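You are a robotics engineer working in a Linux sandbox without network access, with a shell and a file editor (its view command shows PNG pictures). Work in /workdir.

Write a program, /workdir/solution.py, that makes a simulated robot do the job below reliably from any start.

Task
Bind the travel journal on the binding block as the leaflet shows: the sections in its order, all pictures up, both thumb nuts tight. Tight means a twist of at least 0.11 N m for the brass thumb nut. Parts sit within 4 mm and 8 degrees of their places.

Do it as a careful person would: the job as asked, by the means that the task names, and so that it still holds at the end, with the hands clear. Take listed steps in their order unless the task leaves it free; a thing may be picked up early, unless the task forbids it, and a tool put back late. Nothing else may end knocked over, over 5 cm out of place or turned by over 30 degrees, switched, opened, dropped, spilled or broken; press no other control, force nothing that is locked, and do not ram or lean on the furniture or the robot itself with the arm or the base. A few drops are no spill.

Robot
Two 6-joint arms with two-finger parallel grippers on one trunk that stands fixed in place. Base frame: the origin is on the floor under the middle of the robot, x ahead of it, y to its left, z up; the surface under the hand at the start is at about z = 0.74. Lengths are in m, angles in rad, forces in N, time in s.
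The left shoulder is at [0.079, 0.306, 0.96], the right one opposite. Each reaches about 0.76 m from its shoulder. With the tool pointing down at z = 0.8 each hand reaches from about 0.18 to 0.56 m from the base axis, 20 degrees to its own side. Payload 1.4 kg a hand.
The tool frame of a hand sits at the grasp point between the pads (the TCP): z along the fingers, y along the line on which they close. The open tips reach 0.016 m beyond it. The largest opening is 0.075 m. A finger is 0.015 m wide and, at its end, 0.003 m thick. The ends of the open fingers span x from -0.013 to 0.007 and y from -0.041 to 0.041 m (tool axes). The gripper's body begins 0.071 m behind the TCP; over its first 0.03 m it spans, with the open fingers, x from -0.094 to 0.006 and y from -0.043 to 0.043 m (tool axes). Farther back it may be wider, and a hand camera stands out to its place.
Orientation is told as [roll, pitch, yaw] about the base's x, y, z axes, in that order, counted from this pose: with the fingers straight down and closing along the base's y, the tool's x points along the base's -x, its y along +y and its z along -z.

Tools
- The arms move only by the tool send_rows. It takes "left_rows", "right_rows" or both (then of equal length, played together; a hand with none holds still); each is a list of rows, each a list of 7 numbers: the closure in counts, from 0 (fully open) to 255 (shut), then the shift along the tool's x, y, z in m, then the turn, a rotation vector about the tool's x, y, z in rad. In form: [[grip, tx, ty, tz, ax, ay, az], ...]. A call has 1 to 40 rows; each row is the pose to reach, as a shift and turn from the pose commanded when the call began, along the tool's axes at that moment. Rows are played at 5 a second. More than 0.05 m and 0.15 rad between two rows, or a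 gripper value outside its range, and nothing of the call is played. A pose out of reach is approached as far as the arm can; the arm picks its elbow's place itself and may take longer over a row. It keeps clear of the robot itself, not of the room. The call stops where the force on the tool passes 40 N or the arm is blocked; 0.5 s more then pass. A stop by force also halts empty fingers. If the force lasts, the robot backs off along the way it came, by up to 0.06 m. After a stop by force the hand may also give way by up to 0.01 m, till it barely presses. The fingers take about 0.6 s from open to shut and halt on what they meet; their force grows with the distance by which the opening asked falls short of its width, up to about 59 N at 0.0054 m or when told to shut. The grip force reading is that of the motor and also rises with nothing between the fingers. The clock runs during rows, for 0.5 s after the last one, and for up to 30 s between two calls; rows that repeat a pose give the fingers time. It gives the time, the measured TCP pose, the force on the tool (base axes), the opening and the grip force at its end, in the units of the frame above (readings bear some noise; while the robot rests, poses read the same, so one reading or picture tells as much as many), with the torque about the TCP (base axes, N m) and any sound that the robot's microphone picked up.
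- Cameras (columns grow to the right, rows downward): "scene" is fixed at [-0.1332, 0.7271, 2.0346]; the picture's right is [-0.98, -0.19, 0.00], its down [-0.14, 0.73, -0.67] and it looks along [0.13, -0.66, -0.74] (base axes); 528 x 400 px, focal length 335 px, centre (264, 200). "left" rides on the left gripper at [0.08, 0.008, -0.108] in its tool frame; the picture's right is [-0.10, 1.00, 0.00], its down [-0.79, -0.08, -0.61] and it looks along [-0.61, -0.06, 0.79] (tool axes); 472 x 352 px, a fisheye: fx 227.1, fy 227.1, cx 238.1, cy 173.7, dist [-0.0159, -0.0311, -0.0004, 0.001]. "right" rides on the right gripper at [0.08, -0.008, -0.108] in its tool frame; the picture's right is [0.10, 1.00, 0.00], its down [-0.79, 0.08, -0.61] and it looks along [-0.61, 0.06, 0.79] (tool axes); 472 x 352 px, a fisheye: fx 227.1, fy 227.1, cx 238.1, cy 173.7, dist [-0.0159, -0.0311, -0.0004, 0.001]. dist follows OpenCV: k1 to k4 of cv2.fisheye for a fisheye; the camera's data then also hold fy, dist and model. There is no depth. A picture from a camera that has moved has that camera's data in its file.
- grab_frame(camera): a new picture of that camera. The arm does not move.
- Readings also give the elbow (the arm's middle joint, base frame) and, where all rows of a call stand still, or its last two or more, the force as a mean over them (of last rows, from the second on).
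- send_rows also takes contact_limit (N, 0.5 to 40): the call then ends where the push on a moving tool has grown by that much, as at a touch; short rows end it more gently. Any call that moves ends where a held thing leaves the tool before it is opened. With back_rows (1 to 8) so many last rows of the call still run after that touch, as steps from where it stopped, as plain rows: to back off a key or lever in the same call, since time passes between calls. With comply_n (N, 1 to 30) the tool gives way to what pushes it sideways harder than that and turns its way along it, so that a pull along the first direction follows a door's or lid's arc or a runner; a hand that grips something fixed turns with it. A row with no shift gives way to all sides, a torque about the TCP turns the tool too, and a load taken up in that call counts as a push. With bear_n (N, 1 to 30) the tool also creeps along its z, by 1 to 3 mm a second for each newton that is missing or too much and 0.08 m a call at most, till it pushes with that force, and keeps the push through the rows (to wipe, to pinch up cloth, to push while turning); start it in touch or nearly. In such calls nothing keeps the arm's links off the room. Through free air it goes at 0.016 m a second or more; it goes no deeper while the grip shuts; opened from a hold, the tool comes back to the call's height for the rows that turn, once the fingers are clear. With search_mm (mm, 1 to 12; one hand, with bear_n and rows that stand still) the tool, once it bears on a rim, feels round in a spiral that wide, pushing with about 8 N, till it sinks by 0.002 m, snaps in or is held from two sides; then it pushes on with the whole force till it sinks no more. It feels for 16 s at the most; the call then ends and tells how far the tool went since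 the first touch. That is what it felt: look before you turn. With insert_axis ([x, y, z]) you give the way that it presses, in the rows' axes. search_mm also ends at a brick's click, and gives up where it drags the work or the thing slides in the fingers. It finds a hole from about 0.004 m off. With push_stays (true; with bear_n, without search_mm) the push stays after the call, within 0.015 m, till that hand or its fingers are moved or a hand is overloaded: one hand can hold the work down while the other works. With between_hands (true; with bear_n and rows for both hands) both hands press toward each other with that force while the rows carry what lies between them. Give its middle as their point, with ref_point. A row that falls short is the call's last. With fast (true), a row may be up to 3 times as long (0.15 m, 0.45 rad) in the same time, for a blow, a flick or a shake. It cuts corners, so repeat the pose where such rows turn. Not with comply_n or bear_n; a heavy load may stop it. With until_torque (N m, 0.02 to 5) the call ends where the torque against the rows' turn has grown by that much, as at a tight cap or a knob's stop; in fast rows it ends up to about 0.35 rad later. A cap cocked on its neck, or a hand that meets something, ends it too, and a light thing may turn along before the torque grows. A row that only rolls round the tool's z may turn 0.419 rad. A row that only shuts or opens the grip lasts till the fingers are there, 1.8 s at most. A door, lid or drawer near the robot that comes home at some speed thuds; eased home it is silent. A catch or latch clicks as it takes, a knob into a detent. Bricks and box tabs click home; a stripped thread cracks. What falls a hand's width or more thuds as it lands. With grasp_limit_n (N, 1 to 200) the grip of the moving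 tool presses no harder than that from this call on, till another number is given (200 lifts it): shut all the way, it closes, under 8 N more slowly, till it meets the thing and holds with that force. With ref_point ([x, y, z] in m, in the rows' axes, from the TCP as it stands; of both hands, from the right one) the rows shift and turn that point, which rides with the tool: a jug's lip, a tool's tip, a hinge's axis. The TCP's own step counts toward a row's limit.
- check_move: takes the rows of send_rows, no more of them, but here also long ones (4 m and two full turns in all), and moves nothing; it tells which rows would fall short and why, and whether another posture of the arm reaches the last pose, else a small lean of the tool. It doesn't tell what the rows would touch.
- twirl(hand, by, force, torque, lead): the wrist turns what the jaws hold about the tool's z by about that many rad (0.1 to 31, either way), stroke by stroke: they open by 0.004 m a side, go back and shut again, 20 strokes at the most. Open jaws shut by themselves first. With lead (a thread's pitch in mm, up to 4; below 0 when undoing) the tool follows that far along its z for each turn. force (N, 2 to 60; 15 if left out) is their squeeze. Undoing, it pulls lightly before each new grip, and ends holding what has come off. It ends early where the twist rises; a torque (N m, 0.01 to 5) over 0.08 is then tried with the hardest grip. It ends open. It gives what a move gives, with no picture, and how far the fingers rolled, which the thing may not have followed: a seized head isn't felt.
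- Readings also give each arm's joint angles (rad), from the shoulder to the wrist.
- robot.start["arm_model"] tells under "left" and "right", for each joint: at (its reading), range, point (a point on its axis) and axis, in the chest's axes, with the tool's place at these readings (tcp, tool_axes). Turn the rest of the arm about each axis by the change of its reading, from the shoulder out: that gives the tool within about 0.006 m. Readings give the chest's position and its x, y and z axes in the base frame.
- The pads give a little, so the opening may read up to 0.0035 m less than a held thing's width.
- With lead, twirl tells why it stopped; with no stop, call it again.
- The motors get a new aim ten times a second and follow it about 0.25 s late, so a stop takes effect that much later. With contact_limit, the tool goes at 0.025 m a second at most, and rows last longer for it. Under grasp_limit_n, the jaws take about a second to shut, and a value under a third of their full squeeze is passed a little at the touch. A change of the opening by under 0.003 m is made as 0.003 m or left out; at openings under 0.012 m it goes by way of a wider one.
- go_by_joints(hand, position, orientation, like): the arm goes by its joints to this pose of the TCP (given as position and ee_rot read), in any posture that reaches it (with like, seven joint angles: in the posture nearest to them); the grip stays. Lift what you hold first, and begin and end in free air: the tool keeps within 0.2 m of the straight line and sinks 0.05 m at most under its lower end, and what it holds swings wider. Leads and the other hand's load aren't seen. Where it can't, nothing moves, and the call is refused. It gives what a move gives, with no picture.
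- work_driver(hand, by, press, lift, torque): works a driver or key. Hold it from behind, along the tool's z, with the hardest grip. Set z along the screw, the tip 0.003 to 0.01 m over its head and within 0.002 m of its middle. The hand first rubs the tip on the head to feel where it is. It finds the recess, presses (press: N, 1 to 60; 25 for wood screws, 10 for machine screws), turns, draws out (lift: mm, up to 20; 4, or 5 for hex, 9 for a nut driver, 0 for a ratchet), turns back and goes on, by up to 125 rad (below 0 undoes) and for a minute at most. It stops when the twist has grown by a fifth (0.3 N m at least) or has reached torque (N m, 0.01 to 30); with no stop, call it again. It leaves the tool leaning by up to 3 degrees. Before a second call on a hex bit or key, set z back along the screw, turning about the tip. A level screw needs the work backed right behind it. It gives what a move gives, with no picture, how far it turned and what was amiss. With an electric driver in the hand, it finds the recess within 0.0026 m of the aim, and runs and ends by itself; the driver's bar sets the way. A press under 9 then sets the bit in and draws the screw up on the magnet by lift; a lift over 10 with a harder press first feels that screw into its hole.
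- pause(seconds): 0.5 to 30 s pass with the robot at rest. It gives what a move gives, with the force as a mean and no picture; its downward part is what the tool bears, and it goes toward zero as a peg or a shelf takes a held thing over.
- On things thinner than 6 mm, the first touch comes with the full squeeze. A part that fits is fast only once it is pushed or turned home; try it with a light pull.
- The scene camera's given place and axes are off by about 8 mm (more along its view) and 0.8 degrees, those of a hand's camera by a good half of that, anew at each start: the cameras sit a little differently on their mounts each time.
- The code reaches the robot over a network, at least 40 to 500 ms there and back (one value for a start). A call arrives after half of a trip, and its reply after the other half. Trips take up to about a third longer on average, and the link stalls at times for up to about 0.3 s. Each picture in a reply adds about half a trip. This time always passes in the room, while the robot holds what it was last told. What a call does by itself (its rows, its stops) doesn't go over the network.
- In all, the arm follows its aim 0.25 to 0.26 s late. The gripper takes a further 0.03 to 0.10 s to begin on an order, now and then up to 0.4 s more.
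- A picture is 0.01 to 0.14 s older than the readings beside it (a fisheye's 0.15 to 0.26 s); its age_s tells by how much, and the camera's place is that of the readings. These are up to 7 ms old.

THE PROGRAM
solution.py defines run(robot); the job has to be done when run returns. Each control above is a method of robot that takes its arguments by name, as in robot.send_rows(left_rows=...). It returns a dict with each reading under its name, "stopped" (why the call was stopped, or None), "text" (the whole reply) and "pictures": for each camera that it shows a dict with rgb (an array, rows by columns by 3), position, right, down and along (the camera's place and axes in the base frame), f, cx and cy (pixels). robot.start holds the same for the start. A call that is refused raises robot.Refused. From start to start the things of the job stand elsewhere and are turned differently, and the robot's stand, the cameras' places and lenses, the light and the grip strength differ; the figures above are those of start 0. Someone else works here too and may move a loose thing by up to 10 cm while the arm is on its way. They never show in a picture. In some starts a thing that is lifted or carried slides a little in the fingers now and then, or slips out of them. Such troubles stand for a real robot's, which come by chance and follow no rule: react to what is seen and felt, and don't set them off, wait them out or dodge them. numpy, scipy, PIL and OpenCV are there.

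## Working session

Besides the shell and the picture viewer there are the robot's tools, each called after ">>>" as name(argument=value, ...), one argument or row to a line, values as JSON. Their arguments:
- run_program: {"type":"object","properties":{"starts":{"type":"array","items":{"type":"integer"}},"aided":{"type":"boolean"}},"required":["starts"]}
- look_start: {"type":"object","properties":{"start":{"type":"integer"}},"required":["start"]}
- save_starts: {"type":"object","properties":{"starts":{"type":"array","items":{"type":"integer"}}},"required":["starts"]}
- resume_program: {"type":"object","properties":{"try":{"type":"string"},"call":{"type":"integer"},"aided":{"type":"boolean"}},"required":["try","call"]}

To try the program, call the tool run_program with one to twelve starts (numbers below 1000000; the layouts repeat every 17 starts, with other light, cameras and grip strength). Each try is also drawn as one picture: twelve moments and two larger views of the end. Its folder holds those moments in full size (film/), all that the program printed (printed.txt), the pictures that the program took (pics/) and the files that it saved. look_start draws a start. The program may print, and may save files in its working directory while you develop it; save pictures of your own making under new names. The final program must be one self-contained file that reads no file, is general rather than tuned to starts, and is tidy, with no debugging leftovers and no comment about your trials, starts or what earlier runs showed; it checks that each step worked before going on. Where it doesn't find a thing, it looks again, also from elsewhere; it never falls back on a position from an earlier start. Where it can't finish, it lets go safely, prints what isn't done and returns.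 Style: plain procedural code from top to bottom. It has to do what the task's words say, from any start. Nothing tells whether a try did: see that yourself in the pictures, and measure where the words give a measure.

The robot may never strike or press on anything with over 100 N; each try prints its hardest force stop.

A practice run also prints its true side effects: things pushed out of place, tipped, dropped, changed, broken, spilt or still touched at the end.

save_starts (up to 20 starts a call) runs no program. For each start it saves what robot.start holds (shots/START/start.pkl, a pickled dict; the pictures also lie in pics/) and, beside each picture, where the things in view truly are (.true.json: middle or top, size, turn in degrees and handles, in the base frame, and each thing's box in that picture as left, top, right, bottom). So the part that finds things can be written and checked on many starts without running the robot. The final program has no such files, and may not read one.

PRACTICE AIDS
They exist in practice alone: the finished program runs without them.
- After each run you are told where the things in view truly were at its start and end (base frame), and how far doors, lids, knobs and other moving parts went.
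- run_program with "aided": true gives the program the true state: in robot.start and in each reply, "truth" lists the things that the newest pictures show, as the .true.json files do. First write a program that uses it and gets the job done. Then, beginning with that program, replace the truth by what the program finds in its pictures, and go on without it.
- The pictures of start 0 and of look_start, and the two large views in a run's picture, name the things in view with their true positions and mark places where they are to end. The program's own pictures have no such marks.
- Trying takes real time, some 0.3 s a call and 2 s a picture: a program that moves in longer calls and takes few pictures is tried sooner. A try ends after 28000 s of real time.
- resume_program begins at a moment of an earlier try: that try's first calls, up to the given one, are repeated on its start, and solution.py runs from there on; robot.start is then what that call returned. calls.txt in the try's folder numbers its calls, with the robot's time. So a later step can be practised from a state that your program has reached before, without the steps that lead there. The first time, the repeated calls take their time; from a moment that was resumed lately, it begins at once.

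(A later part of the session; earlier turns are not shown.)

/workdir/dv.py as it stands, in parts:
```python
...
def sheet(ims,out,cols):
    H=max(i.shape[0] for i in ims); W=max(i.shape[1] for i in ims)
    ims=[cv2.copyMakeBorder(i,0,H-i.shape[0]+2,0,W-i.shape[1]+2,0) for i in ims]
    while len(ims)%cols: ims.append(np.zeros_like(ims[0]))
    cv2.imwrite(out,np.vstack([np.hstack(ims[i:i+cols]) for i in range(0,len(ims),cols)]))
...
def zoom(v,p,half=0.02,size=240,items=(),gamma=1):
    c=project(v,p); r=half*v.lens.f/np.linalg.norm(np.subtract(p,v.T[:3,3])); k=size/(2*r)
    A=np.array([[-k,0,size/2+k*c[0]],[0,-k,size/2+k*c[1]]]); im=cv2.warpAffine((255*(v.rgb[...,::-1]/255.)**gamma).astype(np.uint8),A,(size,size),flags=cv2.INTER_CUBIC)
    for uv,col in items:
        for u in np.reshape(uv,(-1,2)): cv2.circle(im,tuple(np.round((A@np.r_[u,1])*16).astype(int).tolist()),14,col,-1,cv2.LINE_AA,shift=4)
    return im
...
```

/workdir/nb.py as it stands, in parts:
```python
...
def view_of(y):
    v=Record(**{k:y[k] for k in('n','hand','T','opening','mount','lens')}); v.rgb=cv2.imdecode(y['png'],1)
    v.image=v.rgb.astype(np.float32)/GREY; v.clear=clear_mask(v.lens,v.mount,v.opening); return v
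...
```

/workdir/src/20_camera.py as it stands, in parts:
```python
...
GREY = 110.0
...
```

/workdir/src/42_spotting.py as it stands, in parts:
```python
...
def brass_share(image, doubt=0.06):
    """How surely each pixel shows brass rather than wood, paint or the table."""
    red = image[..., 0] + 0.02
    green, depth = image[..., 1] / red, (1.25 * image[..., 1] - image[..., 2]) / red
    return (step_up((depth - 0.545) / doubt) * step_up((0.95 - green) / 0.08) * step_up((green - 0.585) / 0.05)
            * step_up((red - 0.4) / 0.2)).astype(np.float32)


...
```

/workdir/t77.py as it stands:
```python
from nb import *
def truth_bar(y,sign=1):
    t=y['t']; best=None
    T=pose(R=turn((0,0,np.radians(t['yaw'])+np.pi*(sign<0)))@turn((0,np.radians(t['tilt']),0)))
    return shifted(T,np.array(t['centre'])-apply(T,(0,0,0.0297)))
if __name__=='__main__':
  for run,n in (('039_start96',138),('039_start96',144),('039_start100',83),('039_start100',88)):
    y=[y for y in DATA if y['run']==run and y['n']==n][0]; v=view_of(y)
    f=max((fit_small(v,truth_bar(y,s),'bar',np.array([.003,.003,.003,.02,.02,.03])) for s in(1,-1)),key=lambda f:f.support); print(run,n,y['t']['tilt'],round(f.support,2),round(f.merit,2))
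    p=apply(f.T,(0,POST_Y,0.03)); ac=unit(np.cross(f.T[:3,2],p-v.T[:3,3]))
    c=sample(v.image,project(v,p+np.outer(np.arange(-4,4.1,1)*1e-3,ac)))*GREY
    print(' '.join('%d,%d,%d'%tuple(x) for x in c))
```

```bash
cd /workdir && cat src/42_spotting.py src/60_handling.py src/90_run.py
```

```text
# ---------------------------------------------------------------- spotting the small parts

TRAY_Z, BOARD_Z, PEG_Z = 0.744, 0.748, 0.756
LYING_BAR = pose((0, 0, 0.009), turn((0, np.radians(97), 0)))
LYING_RING = pose(R=turn((0, np.pi / 2, 0)))
BAR_BASE = patch(-0.005, 0.005, -0.022, 0.022, 0.01) + (0, 0, 0.003)
BAR_INSIDE = np.vstack([BAR_BASE, [(0, y, z) for y in (POST_Y, -POST_Y) for z in np.linspace(0.014, 0.054, 6)]])
BAR_OUTSIDE = np.vstack([border(-0.015, 0.015, -0.033, 0.033, 0.015), [(0, y, 0.068) for y in (POST_Y, -POST_Y)],
                         [(0, y, z) for y in (-0.028, 0, 0.028) for z in (0.03, 0.05)]])
STANDING = np.array([0.004, 0.004, 0.002, 0.005, 0.005, 0.08])


def is_lying(T):
    return bool(abs(T[2, 2]) < 0.7)


def step_up(x):
    return np.clip(0.5 + x, 0, 1)


def brass_share(image, doubt=0.06):
    """How surely each pixel shows brass rather than wood, paint or the table."""
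    red = image[..., 0] + 0.02
    green, depth = image[..., 1] / red, (1.25 * image[..., 1] - image[..., 2]) / red
    return (step_up((depth - 0.545) / doubt) * step_up((0.95 - green) / 0.08) * step_up((green - 0.585) / 0.05)
            * step_up((red - 0.4) / 0.2)).astype(np.float32)


def leather_share(image):
    """How surely each pixel shows the washers' tan, which bare wood has too."""
    green, blue = (image[..., k] / (image[..., 0] + 0.02) for k in (1, 2))
    return (step_up((green - 0.68) / 0.06) * step_up((0.92 - green) / 0.06) * step_up((0.68 - blue) / 0.1)).astype(np.float32)


def ring(radius, z, count=10):
    angles = np.arange(count) * 2 * np.pi / count
    return np.stack([radius * np.cos(angles), radius * np.sin(angles), np.full(count, z)], 1)


def blobs_of(view, material):
    """Where a picture shows a material; the middle pixel of each patch of it nearby, and its area in square millimetres."""
    share = cv2.GaussianBlur(material(view.image), (0, 0), 1.0) * view.clear
    _, _, stats, middles = cv2.connectedComponentsWithStats((share > 0.4).astype(np.uint8))
    away = np.linalg.norm(on_plane(view, middles[1:], BOARD_Z) - view.T[:3, 3], axis=1)
    areas = stats[1:, cv2.CC_STAT_AREA] * (1000 * away / view.lens.f) ** 2
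    return share, [(pixel, area) for pixel, area, d in zip(middles[1:], areas, away) if d < 0.42 and 25 < area < 3000]


def dark_spots(view, z):
    """Places at this height where a dark spot has a brighter, warm ring all round it."""
    plan = from_above(view, z, 0.001, farthest=0.36)
    grey = cv2.GaussianBlur(plan.image.sum(-1), (0, 0), 1.0)
    steps = np.round(ring(5.5, 0, 8)[:, :2]).astype(int)
    around = np.sort([np.roll(grey * plan.clear, step, (0, 1)) for step in steps], 0)
    warm = cv2.blur(plan.image[..., 0] - plan.image[..., 2], (11, 11)) > 0.2
    depth = (around[1] - cv2.blur(grey, (3, 3))) / (around[4] + 0.3) * warm * (around[0] > 0) * plan.clear
    peaks = np.argwhere((depth > 0.04) & (depth == cv2.dilate(depth, np.ones((9, 9), np.uint8))))
    return [plan.points[i, j] for i, j in sorted(peaks.tolist(), key=lambda at: -depth[at[0], at[1]])[:12]]


def bar_guesses(view, share, pixel):
    """The standing and the lying pose that best cover a patch of brass."""
    guesses = []
    places = on_plane(view, pixel, TABLE_Z + 0.01) + patch(-0.035, 0.035, -0.035, 0.035, 0.0035) - 0.01 * UP
    for stance, span in ((np.eye(4), np.pi), (LYING_BAR, 2 * np.pi)):
        best = []
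        for yaw in np.arange(0, span, np.pi / 15):
            T = flat_pose(0, 0, 0, yaw) @ stance
            inside, outside = (sample(share, project(view, places[:, None] + apply(T, points))).mean(1)
                               for points in (BAR_INSIDE, BAR_OUTSIDE))
            score = inside - 0.6 * outside
            best.append((score.max(), shifted(T, places[score.argmax()])))
        score, T = max(best, key=lambda b: b[0])
        guesses += [T] if score > 0.25 else []
    return guesses


def small_guesses(view, kind):
    share, blobs = blobs_of(view, leather_share if kind == "washer" else brass_share)
    if kind == "bar":
        return [T for pixel, area in blobs if area > 120 for T in bar_guesses(view, share, pixel)]
    radius, half = RING_SIZE[kind]
    middles = [on_plane(view, pixel, TABLE_Z + radius) for pixel, area in blobs if 60 * (kind == "washer") < area < 500]
    yaws = np.arange(0, np.pi, np.pi / (8 if kind == "washer" else 4))
    guesses = [pose(p - UP * half) for p in dark_spots(view, (PEG_Z if kind == "washer" else TABLE_Z) + 2 * half)]
    return guesses + [pose(p) for p in middles] + [flat_pose(*p, yaw) @ LYING_RING for p in middles for yaw in yaws]


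def material_fit(view, T, kind):
    """How well the colours on and round a small part at this pose suit it, from 0 to 1."""
    def shown(points):
        pixels = project(view, apply(T, points))
        return sample(view.image, pixels)[sample(view.clear, pixels) > 0.99]

    eye = apply(inverse(T), view.T[:3, 3])
    if kind == "bar":
        inside, outside = shown(BAR_INSIDE), shown(BAR_OUTSIDE)
    else:
        radius, half = RING_SIZE[kind]
        side = ring(radius, 0, 24)
        inside = shown(np.vstack([ring(0.69 * radius, np.copysign(half, eye[2]))]
                                 + [side[unit(side) @ unit(eye * (1, 1, 0)) > 0.6]] * (kind == "nut" or is_lying(T))))
        outside = shown(ring(2 * radius, 0))
    if len(inside) < 4 or len(outside) < 4:
        return 0.0
    if kind == "washer":
        red, green, blue = np.median(inside, 0)
        tan = step_up((green / red - 0.69) / 0.06) * step_up((0.73 - blue / red) / 0.1)
        return tan * (1 - brass_share(inside).mean())
    brass = np.maximum(brass_share(inside), 0.7 * (inside[:, 1] * GREY > 215)).mean()
    base = shown(BAR_BASE)
    if kind == "bar" and len(base) > 3:  # the posts' highlights may be as pale as wood
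        brass = max(brass, 0.75 * brass_share(base, 0.15).mean())
    return float(np.clip(1.5 * (brass - brass_share(outside).mean()), 0, 1))


def nut_marks(view, T):
    """How well a nut at this pose explains its dark bore and its knurl, which runs along the bore."""
    def shade(pixels):
        return np.log(sample(view.image, pixels).sum(-1) + 0.1)

    eye = apply(inverse(T), view.T[:3, 3])
    side = ring(NUT_RADIUS, 0, 40)
    side = project(view, apply(T, side[unit(side) @ unit(eye * (1, 1, 0)) > 0.55, None] + np.outer(np.linspace(-0.004, 0.004, 7), UP)))
    lengthwise, shown = 0.7 * unit(side[:, -1:] - side[:, :1]), sample(view.clear, side) > 0.99
    along, across = ((np.abs(shade(side + step) - shade(side - step)) * shown).sum() + 0.01
                     for step in (lengthwise, lengthwise[..., ::-1] * (1, -1)))
    bore, face = (shade(project(view, apply(T, ring(radius, np.copysign(NUT_HEIGHT / 2, eye[2]))))) for radius in (0.0013, 0.005))
    return (across - along) / (across + along) + np.clip(np.median(face) - bore.mean(), 0, 1)


def fit_small(view, T, kind, spread=None):
    """Fits a small part's outline; its merit, from 0 to 1, counts edges and colours."""
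    if spread is None:
        spread = np.r_[STANDING[:5], 0.3] if is_lying(T) and kind != "bar" else STANDING
    scale = view.lens.f / np.linalg.norm(T[:3, 3] - view.T[:3, 3])
    fit = fit_outline(view, T, outline_of(kind), spread, (max(0.004 * scale, 3), max(0.0025 * scale, 2.5), 2, 2))
    fit.merit = fit.support * material_fit(view, fit.T, kind) * min(fit.seen / 0.8, 1) if fit.count else 0.0
    return fit


def spot_small(view, kind):
    """All that looks like a bar, a nut or a washer in a picture, the likeliest first."""
    found = []
    for fit in sorted((fit_small(view, T, kind) for T in small_guesses(view, kind)), key=lambda fit: -fit.merit):
        if fit.merit > 0.3 and all(distance(fit.T, other.T) > 0.012 for other in found):
            found.append(fit)
    return found


def slid_to(view, T, z):
    """The pose moved along the line of sight to this height."""
    ray = T[:3, 3] - view.T[:3, 3]
    return shifted(T, ray * (z - T[2, 3]) / ray[2])


def table_height(T, kind):
    """The height of a small part's frame when it rests on the table in this stance."""
    lying, standing = (LYING_BAR[2, 3], 0) if kind == "bar" else RING_SIZE[kind]
    return TABLE_Z + (lying if is_lying(T) else standing)


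def agreed_places(sightings, kind):
    """Poses at which the lines of sight of several views meet, each with its weight, the weightiest first."""
    places = []
    while sightings and len(places) < 5:
        eyes = np.array([view.T[:3, 3] for view, _ in sightings])
        rays = unit(np.array([fit.T[:3, 3] for _, fit in sightings]) - eyes)
        merits = np.array([fit.merit ** 3 * (0.5 if kind == "washer" and is_lying(fit.T) else 1) for _, fit in sightings])
        options = []
        for (view, fit), merit in zip(sightings, merits):
            for rise in np.arange(0, 0.075, 0.001):
                T = slid_to(view, fit.T, table_height(fit.T, kind) + rise)
                misses = np.linalg.norm(np.cross(T[:3, 3] - eyes, rays), axis=1)
                weight = merits @ np.exp(-0.5 * (misses / 0.002) ** 2) * (1 - 3 * rise) + 0.3 * merit
                options.append(Record(T=T, weight=weight, misses=misses))
        places.append(max(options, key=lambda option: option.weight))
        sightings = [s for s, miss in zip(sightings, places[-1].misses) if miss > 0.008]
    return places


def brass_crossings(views):
    """Points at which the lines of sight to large patches of brass meet; those seen most often come first."""
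    lines = [(view.T[:3, 3], view.T[:3, :3] @ rays_of(view.lens, pixel))
             for view in views for pixel, area in blobs_of(view, brass_share)[1] if area > 200]
    points = [eye + ray * (z - eye[2]) / ray[2] for eye, ray in lines if ray[2] < -0.3 for z in TABLE_Z + np.arange(0, 0.1, 0.003)]
    weights = [sum(np.exp(-0.5 * (np.linalg.norm(np.cross(point - eye, ray)) / 0.006) ** 2) for eye, ray in lines) for point in points]
    crossings = []
    for k in np.argsort(weights)[::-1]:
        if weights[k] > 1.5 and all(np.linalg.norm(points[k] - other) > 0.05 for other in crossings):
            crossings.append(points[k])
    return crossings


def tumbled_bar(views, middle):
    """The pose, at whatever slant, at which a bar round this point suits the views best, with its merit."""
    views = sorted(views, key=lambda view: np.linalg.norm(view.T[:3, 3] - middle) - sample(view.clear, project(view, middle)))[:4]
    shares = [np.where(view.clear > 0, brass_share(view.image, 0.25), np.float32(0.3)) for view in views]
    centre, chance = pose(0.018 * UP), np.random.default_rng(0)
    poses = np.array([pose(middle, R) for R in Rotation.random(40, random_state=0).as_matrix()])[:, None]
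    for step in (3, 1, 1, 1, 0.7, 0.7, 0.5, 0.5, 0.3, 0.3, 0.2, 0.2):
        steps = chance.normal(size=(80, 6)) * np.repeat((0.003 * min(step, 1), 0.2 * step), 3) * (np.arange(80) > 0)[:, None]
        poses, cover = poses @ np.array([nudged(np.eye(4), each) for each in steps]), 0
        for view, share in zip(views, shares):
            soft = cv2.GaussianBlur(share, (0, 0), 1 + 2.5 * min(step, 1))
            inside, outside = (sample(soft, project(view, apply(poses @ inverse(centre), points))).mean(-1)
                               for points in (BAR_INSIDE, BAR_OUTSIDE))
            cover = cover + inside - 0.6 * outside
        poses = np.take_along_axis(poses, cover.argmax(1)[:, None, None, None], 1)
    options = [fit_in_views(views, T @ inverse(centre), "bar") for T in poses[np.argsort(-cover.max(1))[:6], 0]]
    return max(options, key=lambda option: option.merit)


def fit_in_views(views, T, kind):
    """Fits a small part's pose to several views at once; its merit is the mean of the better views."""
    spread = np.repeat((0.002, 0.06), 3)
    for _ in range(3):
        fits = [fit_small(view, T, kind, spread) for view in views]
        weights = [fit.merit ** 2 * fit.info @ np.linalg.inv(np.eye(6) + 2 * POSE_NOISE @ fit.info) for fit in fits]
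        pull = sum(weight @ difference(fit.T, T) for weight, fit in zip(weights, fits))
        T = nudged(T, np.linalg.solve(sum(weights) + np.diag(spread ** -2.0), pull))
    merits = sorted(fit_small(view, T, kind).merit for view in views)
    return Record(T=T, merit=np.mean(merits[-3:]))


# ---------------------------------------------------------------- taking and putting down

# How far a held thing may have shifted and turned along the tool's axes.
LOOSENESS = {"plate": (0.003, 0.0005, 0.002, 0.02, 0.05, 0.01), "bar": (0.002, 0.0005, 0.002, 0.005, 0.005, 0.02),
             "washer": (0.002, 0.0005, 0.002, 0.008, 0.005, 0.008), "nut": (0.002, 0.0005, 0.002, 0.008, 0.005, 0.008)}
PLATE_SLIDES = list(product((0,), (0, 0.003), (0, -0.07, 0.07, -0.14, 0.14)))
SMALL_SLIDES = [(x, 0, 0) for x in (0, -0.002, 0.002, -0.004, 0.004, -0.006, 0.006)]


def grips(arm, width):
    return width - 0.0045 < arm.opening < width + 0.003


def hold_at(arm, T):
    """The tool pose that puts the held thing at T."""
    return T @ inverse(arm.held.T)


def lift(job, arm, height, speed=0.05):
    move(job, arm, within_reach(arm, shifted(tool_of(arm), UP * height)), speed=speed, rest=1)


def see_held(job, view):
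    """Measures how the held thing sits in the fingers, where it may have slid or tipped. Returns how far it has.

    A small part looks the same when it is nearer and higher, so its height is kept as it was felt.
    """
    arm, held, tool = view.arm, view.arm.held, tool_at(view.arm, view.q)
    if not grips(arm, held.grasp.width):
        raise RuntimeError("the %s has left the fingers" % held.name)
    small, fits = held.name not in PAINTS, []
    for x, z, pitch in SMALL_SLIDES if small else PLATE_SLIDES:
        guess = tool @ pose(PAD_POINT + (x, 0, z), turn((0, pitch, 0))) @ pose(-PAD_POINT) @ held.T
        lever = np.kron(np.eye(2), tool[:3, :3])
        lever[:3, 3:] = np.cross(tool[:3, :3].T, guess[:3, 3] - apply(tool, PAD_POINT)).T
        covariance = lever @ np.diag(LOOSENESS[kind_of(held.name)]) ** 2 @ lever.T
        if small:
            covariance -= np.outer(covariance[2], covariance[2]) / (covariance[2, 2] + 1e-9)
            fits.append(fit_outline(view, slid_to(view, guess, (tool @ held.T)[2, 3]), outline_of(held.name), covariance, (3, 2, 2)))
        else:
            fits.append(fit_flat(view, guess, outline_of(held.name), covariance, (6, 4, 3, 2)))
        if fits[0].support > 0.8:
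            break
    fit = max(fits, key=lambda fit: worth(fit) * ((1.9 if small else 1.3) if fit is fits[0] else 1))
    held.seen = fit.support > (0.65 if small else 0.45) and fit.seen > 0.3
    if not held.seen:
        return 0.0
    before, held.T = held.T, inverse(tool) @ fit.T
    return np.linalg.norm(apply(held.T, corners_of(held.name)) - apply(before, corners_of(held.name)), axis=1).max()


def feel_floor(job, name, plan, view, T):
    """Touches what a low part lies on with the open fingers, as its height is hard to see. Returns its pose by that."""
    arm, goal, tips = plan.arm, T @ plan.grasp.T, hand_points(plan.grasp.gap)
    floor = T[2, 3] - table_height(T, kind_of(name)) + TABLE_Z
    over = apply(goal, tips)[:, 2].min() - floor
    if not -0.001 < over < 0.004:
        return T
    move(job, arm, shifted(goal, UP * 0.008), within_reach(arm, shifted(goal, UP * (-over - 0.006))), speed=0.03)
    return slid_to(view, T, T[2, 3] + apply(tool_of(arm), tips)[:, 2].min() - floor)


def pick(job, name, plan):
    """Takes a thing; False if it was not as expected."""
    arm, g, thing = plan.arm, plan.grasp, job.things[name]
    arm.gap = g.gap
    above = thing.T @ g.T
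    misses = sum(np.linalg.norm(failed[:3, 3] - above[:3, 3]) < 0.012 for failed in job.failed_grasps)
    job.failed_grasps.append(above)
    above = shifted(above, UP * (apply(thing.T, corners_of(name))[:, 2].max() + 0.01 - apply(above, hand_points(g.gap))[:, 2].min()))
    travel(job, arm, within_reach(arm, above))
    view = look(job, arm)
    T = see(job, view, name)
    if T is None and misses > 1:  # it has just been seen there from elsewhere, once more
        T = thing.T
    if T is None or (name == "back" and holes_first(view, T) is not T):
        job.things[name].sure = False
        return False
    if name in NUTS + WASHERS:
        T = feel_floor(job, name, plan, view, T)
    goal = T @ g.T
    if name in WASHERS and not is_lying(T):  # it is so flat that the fingertips must brush what it lies on
        goal = shifted(goal, -0.002 * UP)
    move(job, arm, shifted(goal, UP * 0.008), goal, speed=0.03)
    settle(job, arm, goal, within=(0.001, 0.0012, 0.015, 0.02), tries=3)
    before = tool_of(arm)
    blocked = before[2, 3] - goal[2, 3] > 0.003
    job.handled.add(name)
    if not blocked:
        set_grip(job, arm, 0, GRIP_FORCE[kind_of(name)] * (1 + 7 * abs(g.point[0])), 7)
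    if blocked or not grips(arm, g.width):
        job.things[name].sure = False
        set_grip(job, arm, g.gap, rows=4)
        lift(job, arm, 0.03)
        return False
    arm.held = Record(name=name, T=inverse(before) @ T, points=corners_of(name), grasp=g, origin=T)
    arm.held.T[1, 3] -= apply(arm.held.T, g.point)[1]
    del job.things[name], job.failed_grasps[-1]
    lift(job, arm, 0.02, speed=0.04)
    see_held(job, look(job, arm))
    return True


def let_go(job, arm, rise=0.03):
    held = arm.held
    job.things[held.name], arm.held = thing_at(tool_of(arm) @ held.T, sure=False), None
    set_grip(job, arm, held.grasp.gap, rows=4)
    lift(job, arm, rise)


def put_down(job, arm, goal):
    """Puts the held thing down at a stop on its way."""
    name, origin = arm.held.name, arm.held.origin
    travel(job, arm, within_reach(arm, hold_at(arm, shifted(goal.T, UP * 0.015))))
    see_held(job, look(job, arm))
    T = hold_at(arm, goal.T)
    lowest = apply(goal.T, corners_of(name))[:, 2].min() if name in PAINTS else apply(T, load_points(arm))[:, 2].min()
    T = shifted(T, UP * (goal.floor + 0.0005 - lowest))
    move(job, arm, shifted(T, UP * 0.008), T, speed=0.03)
    let_go(job, arm)
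    thing = job.things[name]
    if name in PAINTS:
        job.things[name] = thing_at(levelled(thing.T, goal.floor + thickness(name)), level=abs(goal.floor - REST_Z) < 1e-6)
    else:
        stance = thing.T if is_lying(thing.T) else upright(thing.T)
        height = goal.floor - TABLE_Z + table_height(stance, kind_of(name))
        job.things[name] = thing_at(shifted(stance, UP * (height - stance[2, 3])), goal.floor == BLOCK_Z, not is_lying(origin))


def slide(job, name, contact, direction, length):
    """Slides a thing with the shut fingertips, after the plates that lie in its way."""
    length, ahead = free_way(job, name, contact, direction, length)
    if ahead:
        find(job, ahead)
        gap = (job.things[ahead].T[:3, 3] - job.things[name].T[:3, 3]) @ direction - 2 * PLATE_HALF[1]
        if gap - length < FINGER_ROOM:
            slide(job, ahead, contact, direction, length - gap + FINGER_ROOM + 0.004)
            gap = (job.things[ahead].T[:3, 3] - job.things[name].T[:3, 3]) @ direction - 2 * PLATE_HALF[1]
            length = min(length, gap - 0.8 * FINGER_ROOM)
    hook = plan_hook(job, name, contact, direction, length) if length > 0.003 else None
    if hook is None:
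        return
    arm, thing = hook.arm, job.things[name]
    arm.gap = 0.0
    top = apply(thing.T, corners_of(name))[:, 2].max()
    rise = top + 0.008 - apply(hook.first, hand_points(0))[:, 2].min()
    travel(job, arm, within_reach(arm, shifted(hook.first, UP * rise)))
    move(job, arm, hook.first, speed=0.03)
    settle(job, arm, hook.first, within=(0.003, 0.001, 0.05, 0.05), tries=2)
    job.things[name] = thing_at(pushed(thing.T, contact, direction, length), sure=False)
    move(job, arm, hook.last, speed=0.03)
    move(job, arm, within_reach(arm, shifted(hook.last, UP * rise - 0.004 * direction)), rest=1)
    find(job, name)


def fetch(job, name, goals, rise):
    """Takes a thing in a grasp that suits one of the goals. It may be slid nearer or change hands on the way."""
    def best_plan(T):
        grasps = grasps_for(name, T)
        direct = None if is_lying(T) and not goals[0].floor else plan_move(job, name, T, grasps, goals, rise)
        if cost_of(direct) <= 2 or (direct and stops >= 2):
            return direct
        relay = plan_move(job, name, T, grasps, stops_for(job, name, spare_places(job, name, T), goals, rise), 0.015)
        return min(direct, relay, key=cost_of)

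    stops = 0
    for _ in range(12):
        find(job, name)
        T = job.things[name].T
        plan = best_plan(T)
        way = plan_slide(job, name, lambda T: cost_of(best_plan(T)), cost_of(plan)) if plan is None or plan.grasp.cost > 1.3 else None
        if way:
            slide(job, name, way.contact, way.direction, way.length)
            if plan is None or distance(job.things[name].T, T) > 0.005:
                continue
        if plan is None:
            raise RuntimeError("there is no way to take the %s" % name)
        if pick(job, name, plan):
            if any(plan.goal is goal for goal in goals):
                return plan
            put_down(job, plan.arm, plan.goal)
            stops += 1
    raise RuntimeError("the %s could not be taken" % name)


def free_hands(job):
    """After a mishap: notes what was lost, puts down what is still held and lifts the hands."""
    for arm in job.arms.values():
        take_readings(job, job.robot.pause(seconds=1.0))
        held = arm.held
        if held and not grips(arm, held.grasp.width):
            job.things[held.name] = thing_at(levelled(tool_of(arm) @ held.T, REST_Z), sure=False)
            arm.held = None
        elif held:
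            lift(job, arm, max(TRAVEL_Z - apply(tool_of(arm), load_points(arm))[:, 2].min(), 0.001), speed=0.03)
            g = Record(**{**vars(held.grasp), "T": inverse(held.T)})
            plan = plan_move(job, held.name, None, [g], spare_places(job, held.name, tool_of(arm) @ held.T), 0.015, [arm])
            floor = apply(held.origin, corners_of(held.name))[:, 2].min()
            put_down(job, arm, plan.goal if plan else goal_at(held.origin, floor=floor))
            job.things[held.name].sure = False
        elif arm.opening < arm.gap - 0.002 or (arm.gap == 0 and arm.opening > 0.002):
            set_grip(job, arm, min(arm.opening + 0.012, FULL_OPENING), rows=4)


def persist(job, step, *arguments):
    """Tries a step till it has worked; after a few mishaps the last one is passed on."""
    mishap = None
    for _ in range(6):
        try:
            if mishap:
                free_hands(job)
            if "block" in job.things and not job.things["block"].sure:
                find_block(job)
            return step(job, *arguments)
        except (RuntimeError, job.robot.Refused) as error:
            mishap = error
    raise RuntimeError(mishap)


# ---------------------------------------------------------------- the job

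def binding_steps(job):
    """The leaflet's steps: what each brings about, its routine and the routine's arguments."""
    return ([("the post bar in its pocket", set_bar)]
            + [("the %s %s laid on" % (name, "section" if name in SECTION_PAINTS else "cover"), lay_plate, name)
               for name in ["back"] + job.order + ["front"]]
            + [("the %s on" % name, put_washer, name, hole) for name, hole in zip(WASHERS, HOLES)]
            + [("the %s on" % name, put_nut, name, hole) for name, hole in zip(NUTS, HOLES)]
            + [("the stack evened up", square_stack)]
            + [("the %s tight" % name, tighten, name) for name in 2 * NUTS]
            + [("the stack evened up again", square_stack)])


def clear_away(job):
    free_hands(job)
    for arm in job.arms.values():
        park(job, arm)


def run(robot):
    job = new_job(robot)
    steps = [("the whole binding",)]
    try:
        persist(job, survey)
        steps = binding_steps(job)
        while steps:
            persist(job, *steps[0][1:])
            steps.pop(0)
        print("The journal is bound.")
    except RuntimeError as error:
        print("Stopped, as %s. Not done: %s." % (error, "; ".join(step[0] for step in steps)))
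    try:
        persist(job, clear_away)
    except RuntimeError as error:
        print("The hands are not clear, as %s." % error)
```

```bash
cd /workdir && cat nb.py t78.py t79.py ed.py build.py
```

```text
from dv import *
DATA=pickle.load(open('nb.pkl','rb'))
def view_of(y):
    v=Record(**{k:y[k] for k in('n','hand','T','opening','mount','lens')}); v.rgb=cv2.imdecode(y['png'],1)
    v.image=v.rgb.astype(np.float32)/GREY; v.clear=clear_mask(v.lens,v.mount,v.opening); return v
def lies(y): return 15<abs(y['t'].get('tilt',0))<165
from t77 import *
import collections
G=collections.OrderedDict()
for y in DATA:
    if y['kind']=='bar' and y['held'] is None and lies(y): G.setdefault((y['run'],tuple(y['t']['centre']),y['t']['tilt'],y['t']['yaw']),[]).append(y)
if __name__=='__main__':
  for k,L in G.items():
    s=''
    for y in L[:6]:
        v=view_of(y)
        f=max((fit_small(v,truth_bar(y,s),'bar',np.array([.003,.003,.003,.02,.02,.03])) for s in(1,-1)),key=lambda f:f.support)
        s+=f" {y['n']}{y['f'][0]}:{f.support:.2f}/{f.merit:.2f}"
    print(k,len(L),s)
from t78 import *
import time
def err(T,y):
    e=[]
    for s in (1,-1):
        U=truth_bar(y,s); e.append((np.degrees(np.arccos(np.clip(T[:3,2]@U[:3,2],-1,1))),np.degrees(np.arccos(min(abs(T[:3,1]@U[:3,1]),1))),1e3*np.linalg.norm(apply(T,(0,0,.03))-apply(U,(0,0,.03)))))
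    return '%3.0f° %3.0f° %4.1fmm'%min(e)
if __name__=='__main__':
  rng=np.random.default_rng(0)
  for k,L in G.items():
    L=[y for y in L if y['f']=='look_at']; s=''
    for sel in (L[:2],L[:3],L[3:6]):
        if len(sel)<2: continue
        V=[view_of(y) for y in sel]; t0=time.time()
        b=tumbled_bar(V,apply(truth_bar(sel[0]),(0,0,0.03))+rng.normal(size=3)*0.004)
        s+=f" | {len(V)} m{b.merit:.2f} {err(b.T,sel[0])}"
    print(k[0],k[2],s,f'{time.time()-t0:.1f}s')
import glob
def rep(old,new,n=1):
    hits=[f for f in sorted(glob.glob('/workdir/src/*.py')) if old in open(f).read()]
    tot=sum(open(f).read().count(old) for f in hits)
    assert tot>=1 and (n is None or tot==n),(tot,old)
    for f in hits:
        s=open(f).read(); open(f,'w').write(s.replace(old,new))
def fn(name,new):
    """replace a whole top-level function"""
    import re
    for f in sorted(glob.glob('/workdir/src/*.py')):
        s=open(f).read(); m=re.search(r'^def %s\(.*?(?=\n\n\n|\n*\Z)'%name,s,re.S|re.M)
        if m:
            t=s[:m.start()]+new.strip('\n')+s[m.end():] if new else s[:m.start()].rstrip('\n')+s[m.end():]
            open(f,'w').write(t); return
    raise KeyError(name)
# build.py [final] | [resume RUN STEP] [stop STEP]
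import glob,sys
s=''.join(open(f).read() for f in sorted(glob.glob('/workdir/src/*.py'))); a=sys.argv[1:]
if 'final' not in a:
    h=open('/workdir/harness.py').read()
    if 'resume' in a:
        i=a.index('resume'); h=h.replace('RESUME = None',f'RESUME = ({a[i+1]!r}, {int(a[i+2])})')
        import pickle; print('call',pickle.load(open(f'/workdir/runs/{a[i+1]}/ck_{a[i+2]}.pkl','rb'))[0])
    if 'stop' in a: h=h.replace('STOP_AFTER = None',f'STOP_AFTER = {int(a[a.index("stop")+1])}')
    if 'drop' in a: h=h.replace('DROP = {}','DROP = '+a[a.index('drop')+1])
    s+='\n'+h
open('/workdir/solution.py','w').write(s); compile(s,'solution.py','exec'); print(len(s.splitlines()),'lines')
```

```bash
cd /workdir && cat t77.py t80.py harness.py; python t78.py
```

```text
from nb import *
def truth_bar(y,sign=1):
    t=y['t']; best=None
    T=pose(R=turn((0,0,np.radians(t['yaw'])+np.pi*(sign<0)))@turn((0,np.radians(t['tilt']),0)))
    return shifted(T,np.array(t['centre'])-apply(T,(0,0,0.0297)))
if __name__=='__main__':
  for run,n in (('039_start96',138),('039_start96',144),('039_start100',83),('039_start100',88)):
    y=[y for y in DATA if y['run']==run and y['n']==n][0]; v=view_of(y)
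    f=max((fit_small(v,truth_bar(y,s),'bar',np.array([.003,.003,.003,.02,.02,.03])) for s in(1,-1)),key=lambda f:f.support); print(run,n,y['t']['tilt'],round(f.support,2),round(f.merit,2))
    p=apply(f.T,(0,POST_Y,0.03)); ac=unit(np.cross(f.T[:3,2],p-v.T[:3,3]))
    c=sample(v.image,project(v,p+np.outer(np.arange(-4,4.1,1)*1e-3,ac)))*GREY
    print(' '.join('%d,%d,%d'%tuple(x) for x in c))
from t79 import *
ims=[]
for run,ns in (('039_start96',(138,140,144,147)),('039_start100',(83,88,92,96)),('034_start3',(56,58,60,62))):
  for n in ns:
    y=[y for y in DATA if y['run']==run and y['n']==n][0]; v=view_of(y)
    f=max((fit_small(v,truth_bar(y,s),'bar',np.array([.003,.003,.003,.02,.02,.03])) for s in(1,-1)),key=lambda f:f.support)
    sh=lambda P,d=0.06: brass_share(sample(v.image,project(v,apply(f.T,P))),d).mean()
    print(run,n,f'sup {f.support:.2f} seen {f.seen:.2f} m {f.merit:.2f} base {sh(BAR_BASE,.15):.2f} all {sh(BAR_INSIDE):.2f} out {sh(BAR_OUTSIDE):.2f}',np.median(sample(v.image,project(v,apply(f.T,BAR_BASE))),0)*GREY)
    ims.append(zoom(v,np.array(y['t']['centre']),0.055,340,fitpts(v,f)+[(project(v,apply(f.T,BAR_BASE)),(255,0,0))]))
sheet(ims,'v/a.png',4)

# ================================================================ development harness (not part of the final program)
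import pickle, sys, time, traceback, os
np.set_printoptions(linewidth=220, suppress=True, precision=2)
RESUME = None
STOP_AFTER = None
TR = Record(file=None, depth=0, robot=None)


class Spy:
    def __init__(s, robot, n=0):
        s.r = robot; s.start = robot.start; s.Refused = robot.Refused; s.n = n; s.t = robot.start.get('time', 0)
        s.truth = robot.start.get('truth'); s.log = []; s.views = []; s.tag = ''; s.last = robot.start

    def __getattr__(s, n):
        f = getattr(s.r, n)

        def g(**k):
            s.n += 1
            try:
                r = f(**k)
            except s.Refused as e:
                say(f'[REFUSED {n}: {e}]'); raise
            s.t = r.get('time', s.t); s.truth = r.get('truth', s.truth)
            if 'left_position' in r: s.last = r
            s.log.append((s.n, n, k, {a: b for a, b in r.items() if a not in ('pictures', 'truth')}))
            if r.get('stopped'): say(f'[STOPPED {n}: {r["stopped"]}]')
            for line in r.get('text', '').splitlines():
                if 'sound' in line.lower() or 'heard' in line.lower(): say('[SOUND ' + line + ']')
            return r
        return g


def say(text):
    TR.file.write(f'{TR.robot.n:4d} {TR.robot.t:6.0f} ' + ' ' * TR.depth + text + '\n'); TR.file.flush()


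def brief(x):
    if x is None or isinstance(x, (bool, np.bool_, str, int)): return str(x)
    if isinstance(x, (float, np.floating)): return f'{x:.4g}'
    if isinstance(x, np.ndarray) and x.shape == (4, 4):
        return '<%.1f %.1f %.1f y%.1f l%.1f>' % (*(x[:3, 3] * 1e3), np.degrees(yaw_of(x)), np.degrees(np.arccos(np.clip(abs(x[2, 2]), 0, 1))))
    if isinstance(x, np.ndarray): return str(np.round(x * 1e3, 1)) if x.size < 7 else '.'
    if isinstance(x, Record):
        d = vars(x)
        if 'robot' in d: return ''
        if 'hand' in d and 'image' not in d: return x.hand[0].upper()
        if 'grasp' in d and 'goal' in d:
            g = x.grasp; R = g.T[:3, :3]
            return f"{x.arm.hand[0].upper()} c{x.cost:.1f} p{brief(g.point)} t{np.degrees(g.tilt):.0f} r{np.degrees(np.arcsin(R[2,1])):.0f} y{np.degrees(np.arctan2(-R[0,1],R[1,1])):.0f}" + (' via' + brief(x.goal.T) if x.goal.floor else '')
        if 'support' in d: return f"fit s{x.support:.2f} v{x.seen:.2f} m{d.get('merit', 0):.2f} {brief(x.T)}"
        if 'low' in d and 'tilt' in d: return f"{x.arm.hand[0].upper()} t{np.degrees(x.tilt):.0f} {x.low:.2f}..{x.high:.2f}"
        if 'first' in d: return f"{x.arm.hand[0].upper()} {brief(x.first)} {brief(x.last)}"
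        if 'contact' in d: return f"c{brief(x.contact)} d{brief(x.direction)} l{x.length:.3f}"
        return ''
    if isinstance(x, (tuple, list)): return '(' + ','.join(brief(y) for y in x) + ')' if len(x) < 5 else '.'
    return ''


def traced(name, nest, args=True, when=None):
    f = globals()[name]

    def g(*a, **k):
        caller = sys._getframe(1).f_code.co_name
        if when and caller not in when: return f(*a, **k)
        head = name + ' ' + (' '.join(filter(None, (brief(x) for x in a))) if args else '')
        if nest: say(head); TR.depth += 1
        t0 = time.process_time()
        try:
            r = f(*a, **k)
        except RuntimeError as e:
            if not getattr(e, 'said', 0): say(f'!! {name}: {e}'); e.said = 1
            raise
        finally:
            TR.depth -= nest
        dt = time.process_time() - t0
        if not nest: say(head + ' -> ' + brief(r) + (f' ({dt:.0f}s cpu)' if dt > 3 else ''))
        elif r is not None: say(' ' + name + ' -> ' + brief(r))
        return r
    globals()[name] = g


for _n in 'survey feel_nut set_bar stand_bar_on_block lay_plate put_washer put_nut square_stack tighten pick put_down slide inspect_small inspect_plate find_block free_hands bar_is_seated plate_is_down clear_away'.split():
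    if _n in globals(): traced(_n, 1, _n != 'put_down')
for _n in 'see see_held too_high rub_in feel_floor plan_slide plan_hook plan_strokes grip_nut likely_places'.split():
    if _n in globals(): traced(_n, 0, _n in ('see', 'likely_places'))
traced('plan_move', 0, False); traced('settle', 0, False); traced('swing', 0, False); traced("look_at_block", 0, False)
traced('fit_outline', 0, False, ("block_in", "plate_is_down", 'grip_nut', 'see', 'inspect_plate'))
traced('fit_small', 0, False, ('see', 'bar_is_seated', 'thread_ring', 'tighten', 'inspect_small'))
_set_grip = set_grip


def set_grip(job, arm, gap, *a, **k):
    _set_grip(job, arm, gap, *a, **k)
    if gap == 0: say(f'shut -> {arm.opening * 1e3:.1f}')


DROP = {}
DROPPED = {}
_pick = pick


def pick(job, name, plan):
    ok = _pick(job, name, plan)
    DROPPED[name] = DROPPED.get(name, 0) + ok
    if ok and DROPPED[name] in DROP.get(kind_of(name), ()):
        arm, chance = plan.arm, np.random.default_rng(int(job.robot.t * 10))
        lift(job, arm, chance.uniform(0.001, 0.025))
        arm.gap = min(plan.grasp.width + 0.008, FULL_OPENING)
        try:
            move(job, arm, within_reach(arm, shifted(tool_of(arm), np.r_[chance.normal(size=2) * 0.01, 0.05])), speed=0.12)
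        except RuntimeError:
            set_grip(job, arm, arm.gap, rows=4)
        say('## forced drop of ' + name)
        raise RuntimeError('forced drop')
    return ok


_look = look


def look(job, arm):
    v = _look(job, arm); r = job.robot
    r.views.append(dict(n=r.n, tag=sys._getframe(1).f_code.co_name + ':' + r.tag, hand=arm.hand, q=v.q, T=v.T.copy(),
                        rgb=np.round(v.image * GREY).astype(np.uint8), opening=arm.opening, mount=arm.mount, lens=arm.lens, truth=r.truth,
                        held=None if arm.held is None else (arm.held.name, arm.held.T.copy()), things={k: t.T.copy() for k, t in job.things.items()}))
    return v


def checkpoint(job, name):
    r = job.robot; job.robot = None
    pickle.dump((r.n, job), open(f'ck_{name}.pkl', 'wb')); job.robot = r
    say(f'## checkpoint {name}')


_persist = persist
STEP = Record(k=0)


def persist(job, step, *arguments):
    TR.job = job
    job.robot.tag = arguments[0] if arguments else ''
    if RESUME and STEP.k <= RESUME[1]:
        if STEP.k == RESUME[1]:
            n, old = pickle.load(open(f'/workdir/runs/{RESUME[0]}/ck_{RESUME[1]}.pkl', 'rb'))
            vars(old).setdefault("handled", set()); old.robot = job.robot; old.robot.n = n; vars(job).update(vars(old))
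        elif STEP.k == 0:
            job.order = pickle.load(open(f'/workdir/runs/{RESUME[0]}/ck_0.pkl', 'rb'))[1].order
        STEP.k += 1
        return
    if STOP_AFTER is not None and STEP.k > STOP_AFTER: return
    _persist(job, step, *arguments)
    checkpoint(job, STEP.k); STEP.k += 1


_run = run
if RESUME:
    new_job = lambda robot: Record(robot=robot)


def run(robot):
    TR.file = open('trace.txt', 'w'); TR.robot = Spy(robot); STEP.k = 0; TR.depth = 0; DROPPED.clear()
    try:
        _run(TR.robot)
    except Exception:
        say(traceback.format_exc()); print(traceback.format_exc()[-600:])
    finally:
        pickle.dump(dict(views=TR.robot.views, log=TR.robot.log), open('dev.pkl', 'wb')); checkpoint(TR.job, 'end')
        text = open('trace.txt').read()
        print(f'calls {TR.robot.n} t {TR.robot.t:.0f} pictures {len(TR.robot.views)} mishaps {text.count("!!")}')
('033_start4', (0.719, -0.143, 0.746), 97, 43.0) 21  41l:0.82/0.82 43l:0.87/0.87 45p:0.83/0.83 47l:0.78/0.78 49l:0.86/0.86 51p:0.83/0.83
('034_start0', (0.457, -0.009, 0.755), 117, 14.0) 11  90l:0.67/0.67 93l:0.61/0.41 95l:0.71/0.71 97l:0.67/0.67 100l:0.74/0.66 103l:0.78/0.37
('034_start11', (0.504, -0.313, 0.754), 97, -15.0) 6  57l:0.68/0.68 59l:0.63/0.63 61p:0.50/0.29 63l:0.83/0.83 65l:0.63/0.63 67p:0.50/0.40
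('034_start11', (0.432, 0.072, 0.764), 110, 49.0) 5  135l:0.30/0.13 137l:0.28/0.06 139p:0.37/0.29 141l:0.27/0.13 143l:0.23/0.08
('034_start3', (0.283, -0.341, 0.746), 97, 58.0) 10  56l:0.61/0.41 58l:0.93/0.26 60l:0.96/0.19 62l:0.82/0.25 64l:0.73/0.44 66l:0.77/0.37
('034_start4', (0.719, -0.143, 0.746), 97, 43.0) 3  41l:0.79/0.79 43l:0.78/0.78 45p:0.77/0.77
('034_start4', (0.715, -0.144, 0.746), 97, 44.0) 3  59l:0.78/0.78 61l:0.82/0.82 63p:0.73/0.73
('034_start4', (0.369, -0.203, 0.746), 97, -37.0) 4  79l:0.72/0.71 81l:0.70/0.33 83l:0.64/0.55 85p:0.81/0.81
('034_start4', (0.374, -0.204, 0.746), 97, -37.0) 3  97l:0.81/0.62 99l:0.72/0.37 102p:0.81/0.73
('034_start4', (0.442, 0.066, 0.76), 131, 84.0) 8  132l:0.90/0.90 134l:0.64/0.64 136l:0.62/0.56 138l:0.72/0.72 140l:0.76/0.76 142l:0.54/0.54
('035_start55', (0.719, -0.143, 0.746), 97, 43.0) 3  41l:0.61/0.61 43l:0.82/0.82 45p:0.83/0.83
('035_start55', (0.449, 0.179, 0.776), 97, 77.0) 3  63l:0.91/0.91 65l:0.71/0.71 68p:0.76/0.76
('038_start72', (0.719, -0.143, 0.746), 97, 43.0) 3  41l:0.79/0.79 43l:0.80/0.80 45p:0.40/0.26
('038_start72', (0.736, -0.125, 0.746), 97, 105.0) 2  55l:0.97/0.97 57l:0.94/0.94
('039_start100', (0.524, 0.08, 0.774), 92, 81.0) 40  83c:0.58/0.21 86l:0.57/0.57 88l:0.67/0.26 92l:0.67/0.25 94l:0.54/0.51 96l:0.73/0.44
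('039_start89', (0.719, -0.143, 0.746), 97, 43.0) 3  41l:0.58/0.58 43l:0.81/0.81 45p:0.73/0.73
('039_start89', (0.45, 0.176, 0.776), 97, 76.0) 3  63l:0.73/0.73 65l:0.63/0.63 68p:0.86/0.86
('039_start96', (0.419, 0.112, 0.754), 117, 12.0) 7  108l:0.80/0.80 110l:0.87/0.87 112p:0.80/0.80 114l:0.74/0.74 116l:0.71/0.71 118l:0.71/0.71
('039_start96', (0.368, 0.04, 0.775), 99, -82.0) 6  138l:0.63/0.42 140l:0.64/0.34 142l:0.58/0.36 144l:0.54/0.03 147l:0.67/0.40 150l:0.68/0.27
```

```bash
cd /workdir && python t80.py
```

```text
039_start96 138 sup 0.63 seen 1.00 m 0.42 base 0.65 all 0.36 out 0.04 [196.85 150.17  84.19]
039_start96 140 sup 0.64 seen 1.00 m 0.34 base 0.69 all 0.48 out 0.17 [177.87 130.52  62.93]
039_start96 144 sup 0.54 seen 1.00 m 0.03 base 0.01 all 0.15 out 0.12 [200.69 159.87 105.57]
039_start96 147 sup 0.67 seen 0.94 m 0.40 base 0.49 all 0.54 out 0.12 [133.99  90.9   39.06]
039_start100 83 sup 0.58 seen 1.00 m 0.21 base 0.33 all 0.26 out 0.04 [159.24 112.53  46.76]
039_start100 88 sup 0.67 seen 1.00 m 0.26 base 0.40 all 0.25 out 0.04 [137.27  89.85  34.83]
039_start100 92 sup 0.67 seen 1.00 m 0.25 base 0.39 all 0.22 out 0.04 [145.11  95.7   36.81]
039_start100 96 sup 0.73 seen 1.00 m 0.44 base 0.62 all 0.60 out 0.21 [178.4  129.21  58.78]
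034_start3 56 sup 0.61 seen 1.00 m 0.41 base 0.60 all 0.38 out 0.00 [158.28 128.45  65.82]
034_start3 58 sup 0.93 seen 0.98 m 0.26 base 0.50 all 0.32 out 0.18 [197.13 161.81  94.76]
034_start3 60 sup 0.96 seen 1.00 m 0.19 base 0.43 all 0.29 out 0.19 [194.66 172.22 113.46]
034_start3 62 sup 0.82 seen 0.24 m 0.25 base 0.00 all 0.00 out 0.00 [0. 0. 0.]
```

View /workdir/v/a.png

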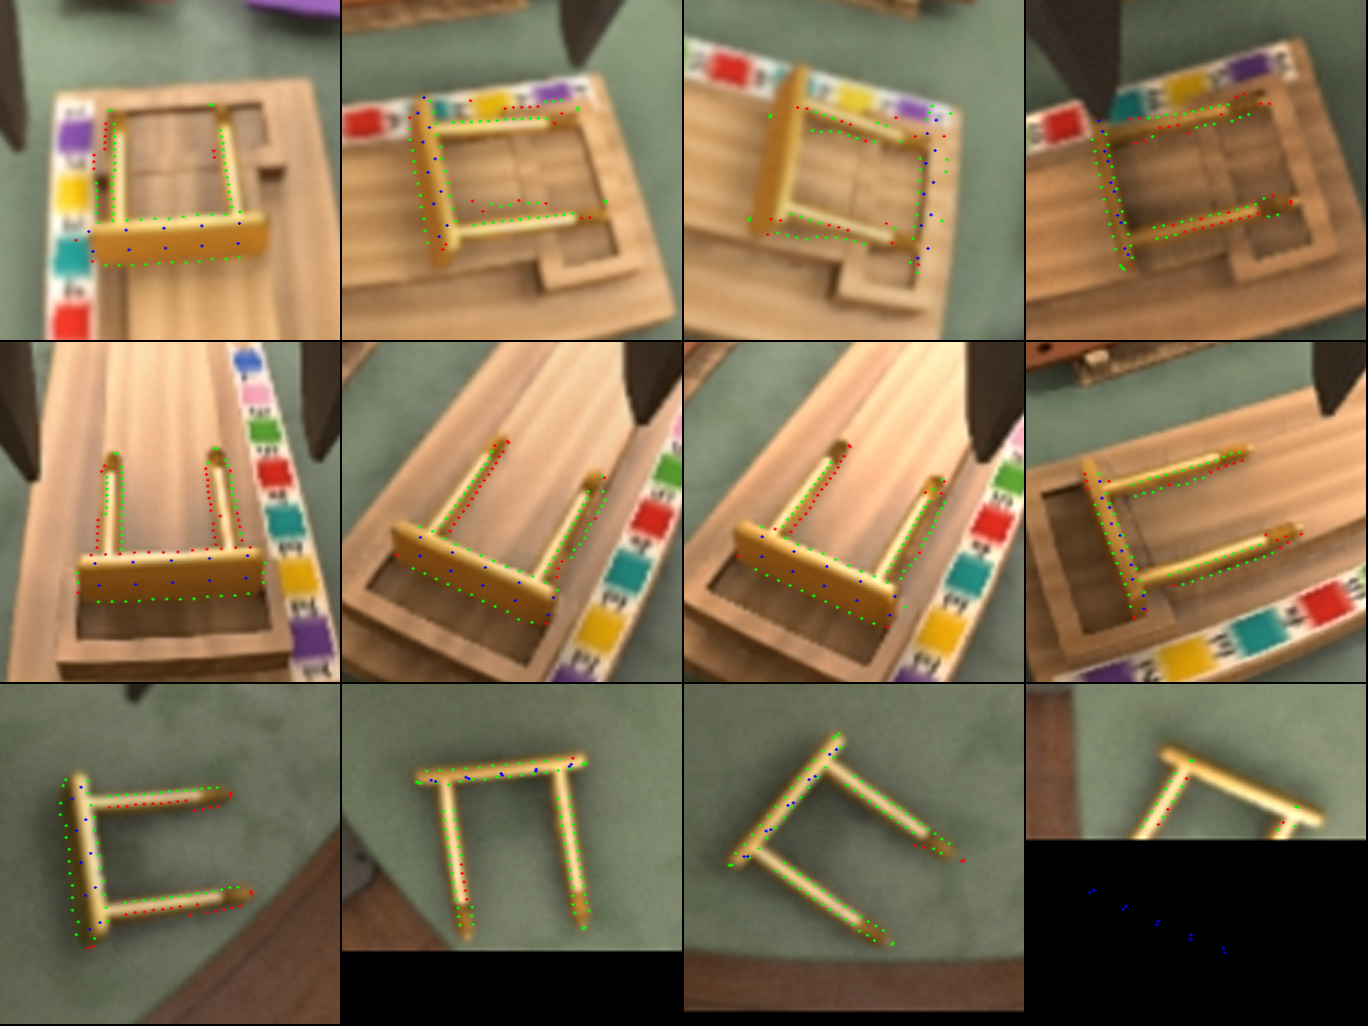

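```bash
cd /workdir && cat > t81.py <<'E'
from t79 import *
ims=[]
def gold(image):
    y=image[...,1]-image[...,2]
    return y
def show(v,y,m):
    w=Record(**vars(v)); w.rgb=np.repeat(np.clip(m*255,0,255).astype(np.uint8)[...,None],3,2); w.image=w.rgb.astype(np.float32)/GREY
    return zoom(w,np.array(y['t']['centre']),0.07,230,[])
for run,n in (('039_start96',138),('039_start96',144),('039_start96',147),('039_start100',83),('039_start100',88),('034_start3',60)):
    y=[y for y in DATA if y['run']==run and y['n']==n][0]; v=view_of(y); im=v.image
    g=im[...,1]-im[...,2]; d=(1.25*im[...,1]-im[...,2])/(im[...,0]+0.02)
    k=cv2.getStructuringElement(cv2.MORPH_ELLIPSE,(25,25))
    th=lambda x: cv2.morphologyEx(cv2.GaussianBlur(x,(0,0),0.7),cv2.MORPH_TOPHAT,k)
    ims+=[zoom(v,np.array(y['t']['centre']),0.07,230,[]),show(v,y,brass_share(im)),show(v,y,g*1.5),show(v,y,(d-0.3)*2.5),show(v,y,th(g)/(im[...,0]+0.1)*5),show(v,y,th(d)*6)]
sheet(ims,'v/a.png',6)
E
python t81.py; grep -n "GREY" src/10_geometry.py src/20_camera.py | head; sed -n '/^def look(/,/^$/p' src/*.py
```

```text
src/20_camera.py:5:GREY = 110.0
src/20_camera.py:15:    return (image * gains ** (1 - (image * GREY / 255) ** 4)).astype(np.float32)
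src/20_camera.py:203:    shades = (np.minimum(shades, 255) / GREY).astype(np.float32)
def look(job, arm):
    picture = job.robot.grab_frame(camera=arm.hand)["pictures"][arm.hand]
    return placed(Record(arm=arm, q=arm.q + arm.play, lens=arm.lens, image=balanced(picture["rgb"] / GREY, arm.gains),
                         clear=clear_mask(arm.lens, arm.mount, arm.opening)))
```

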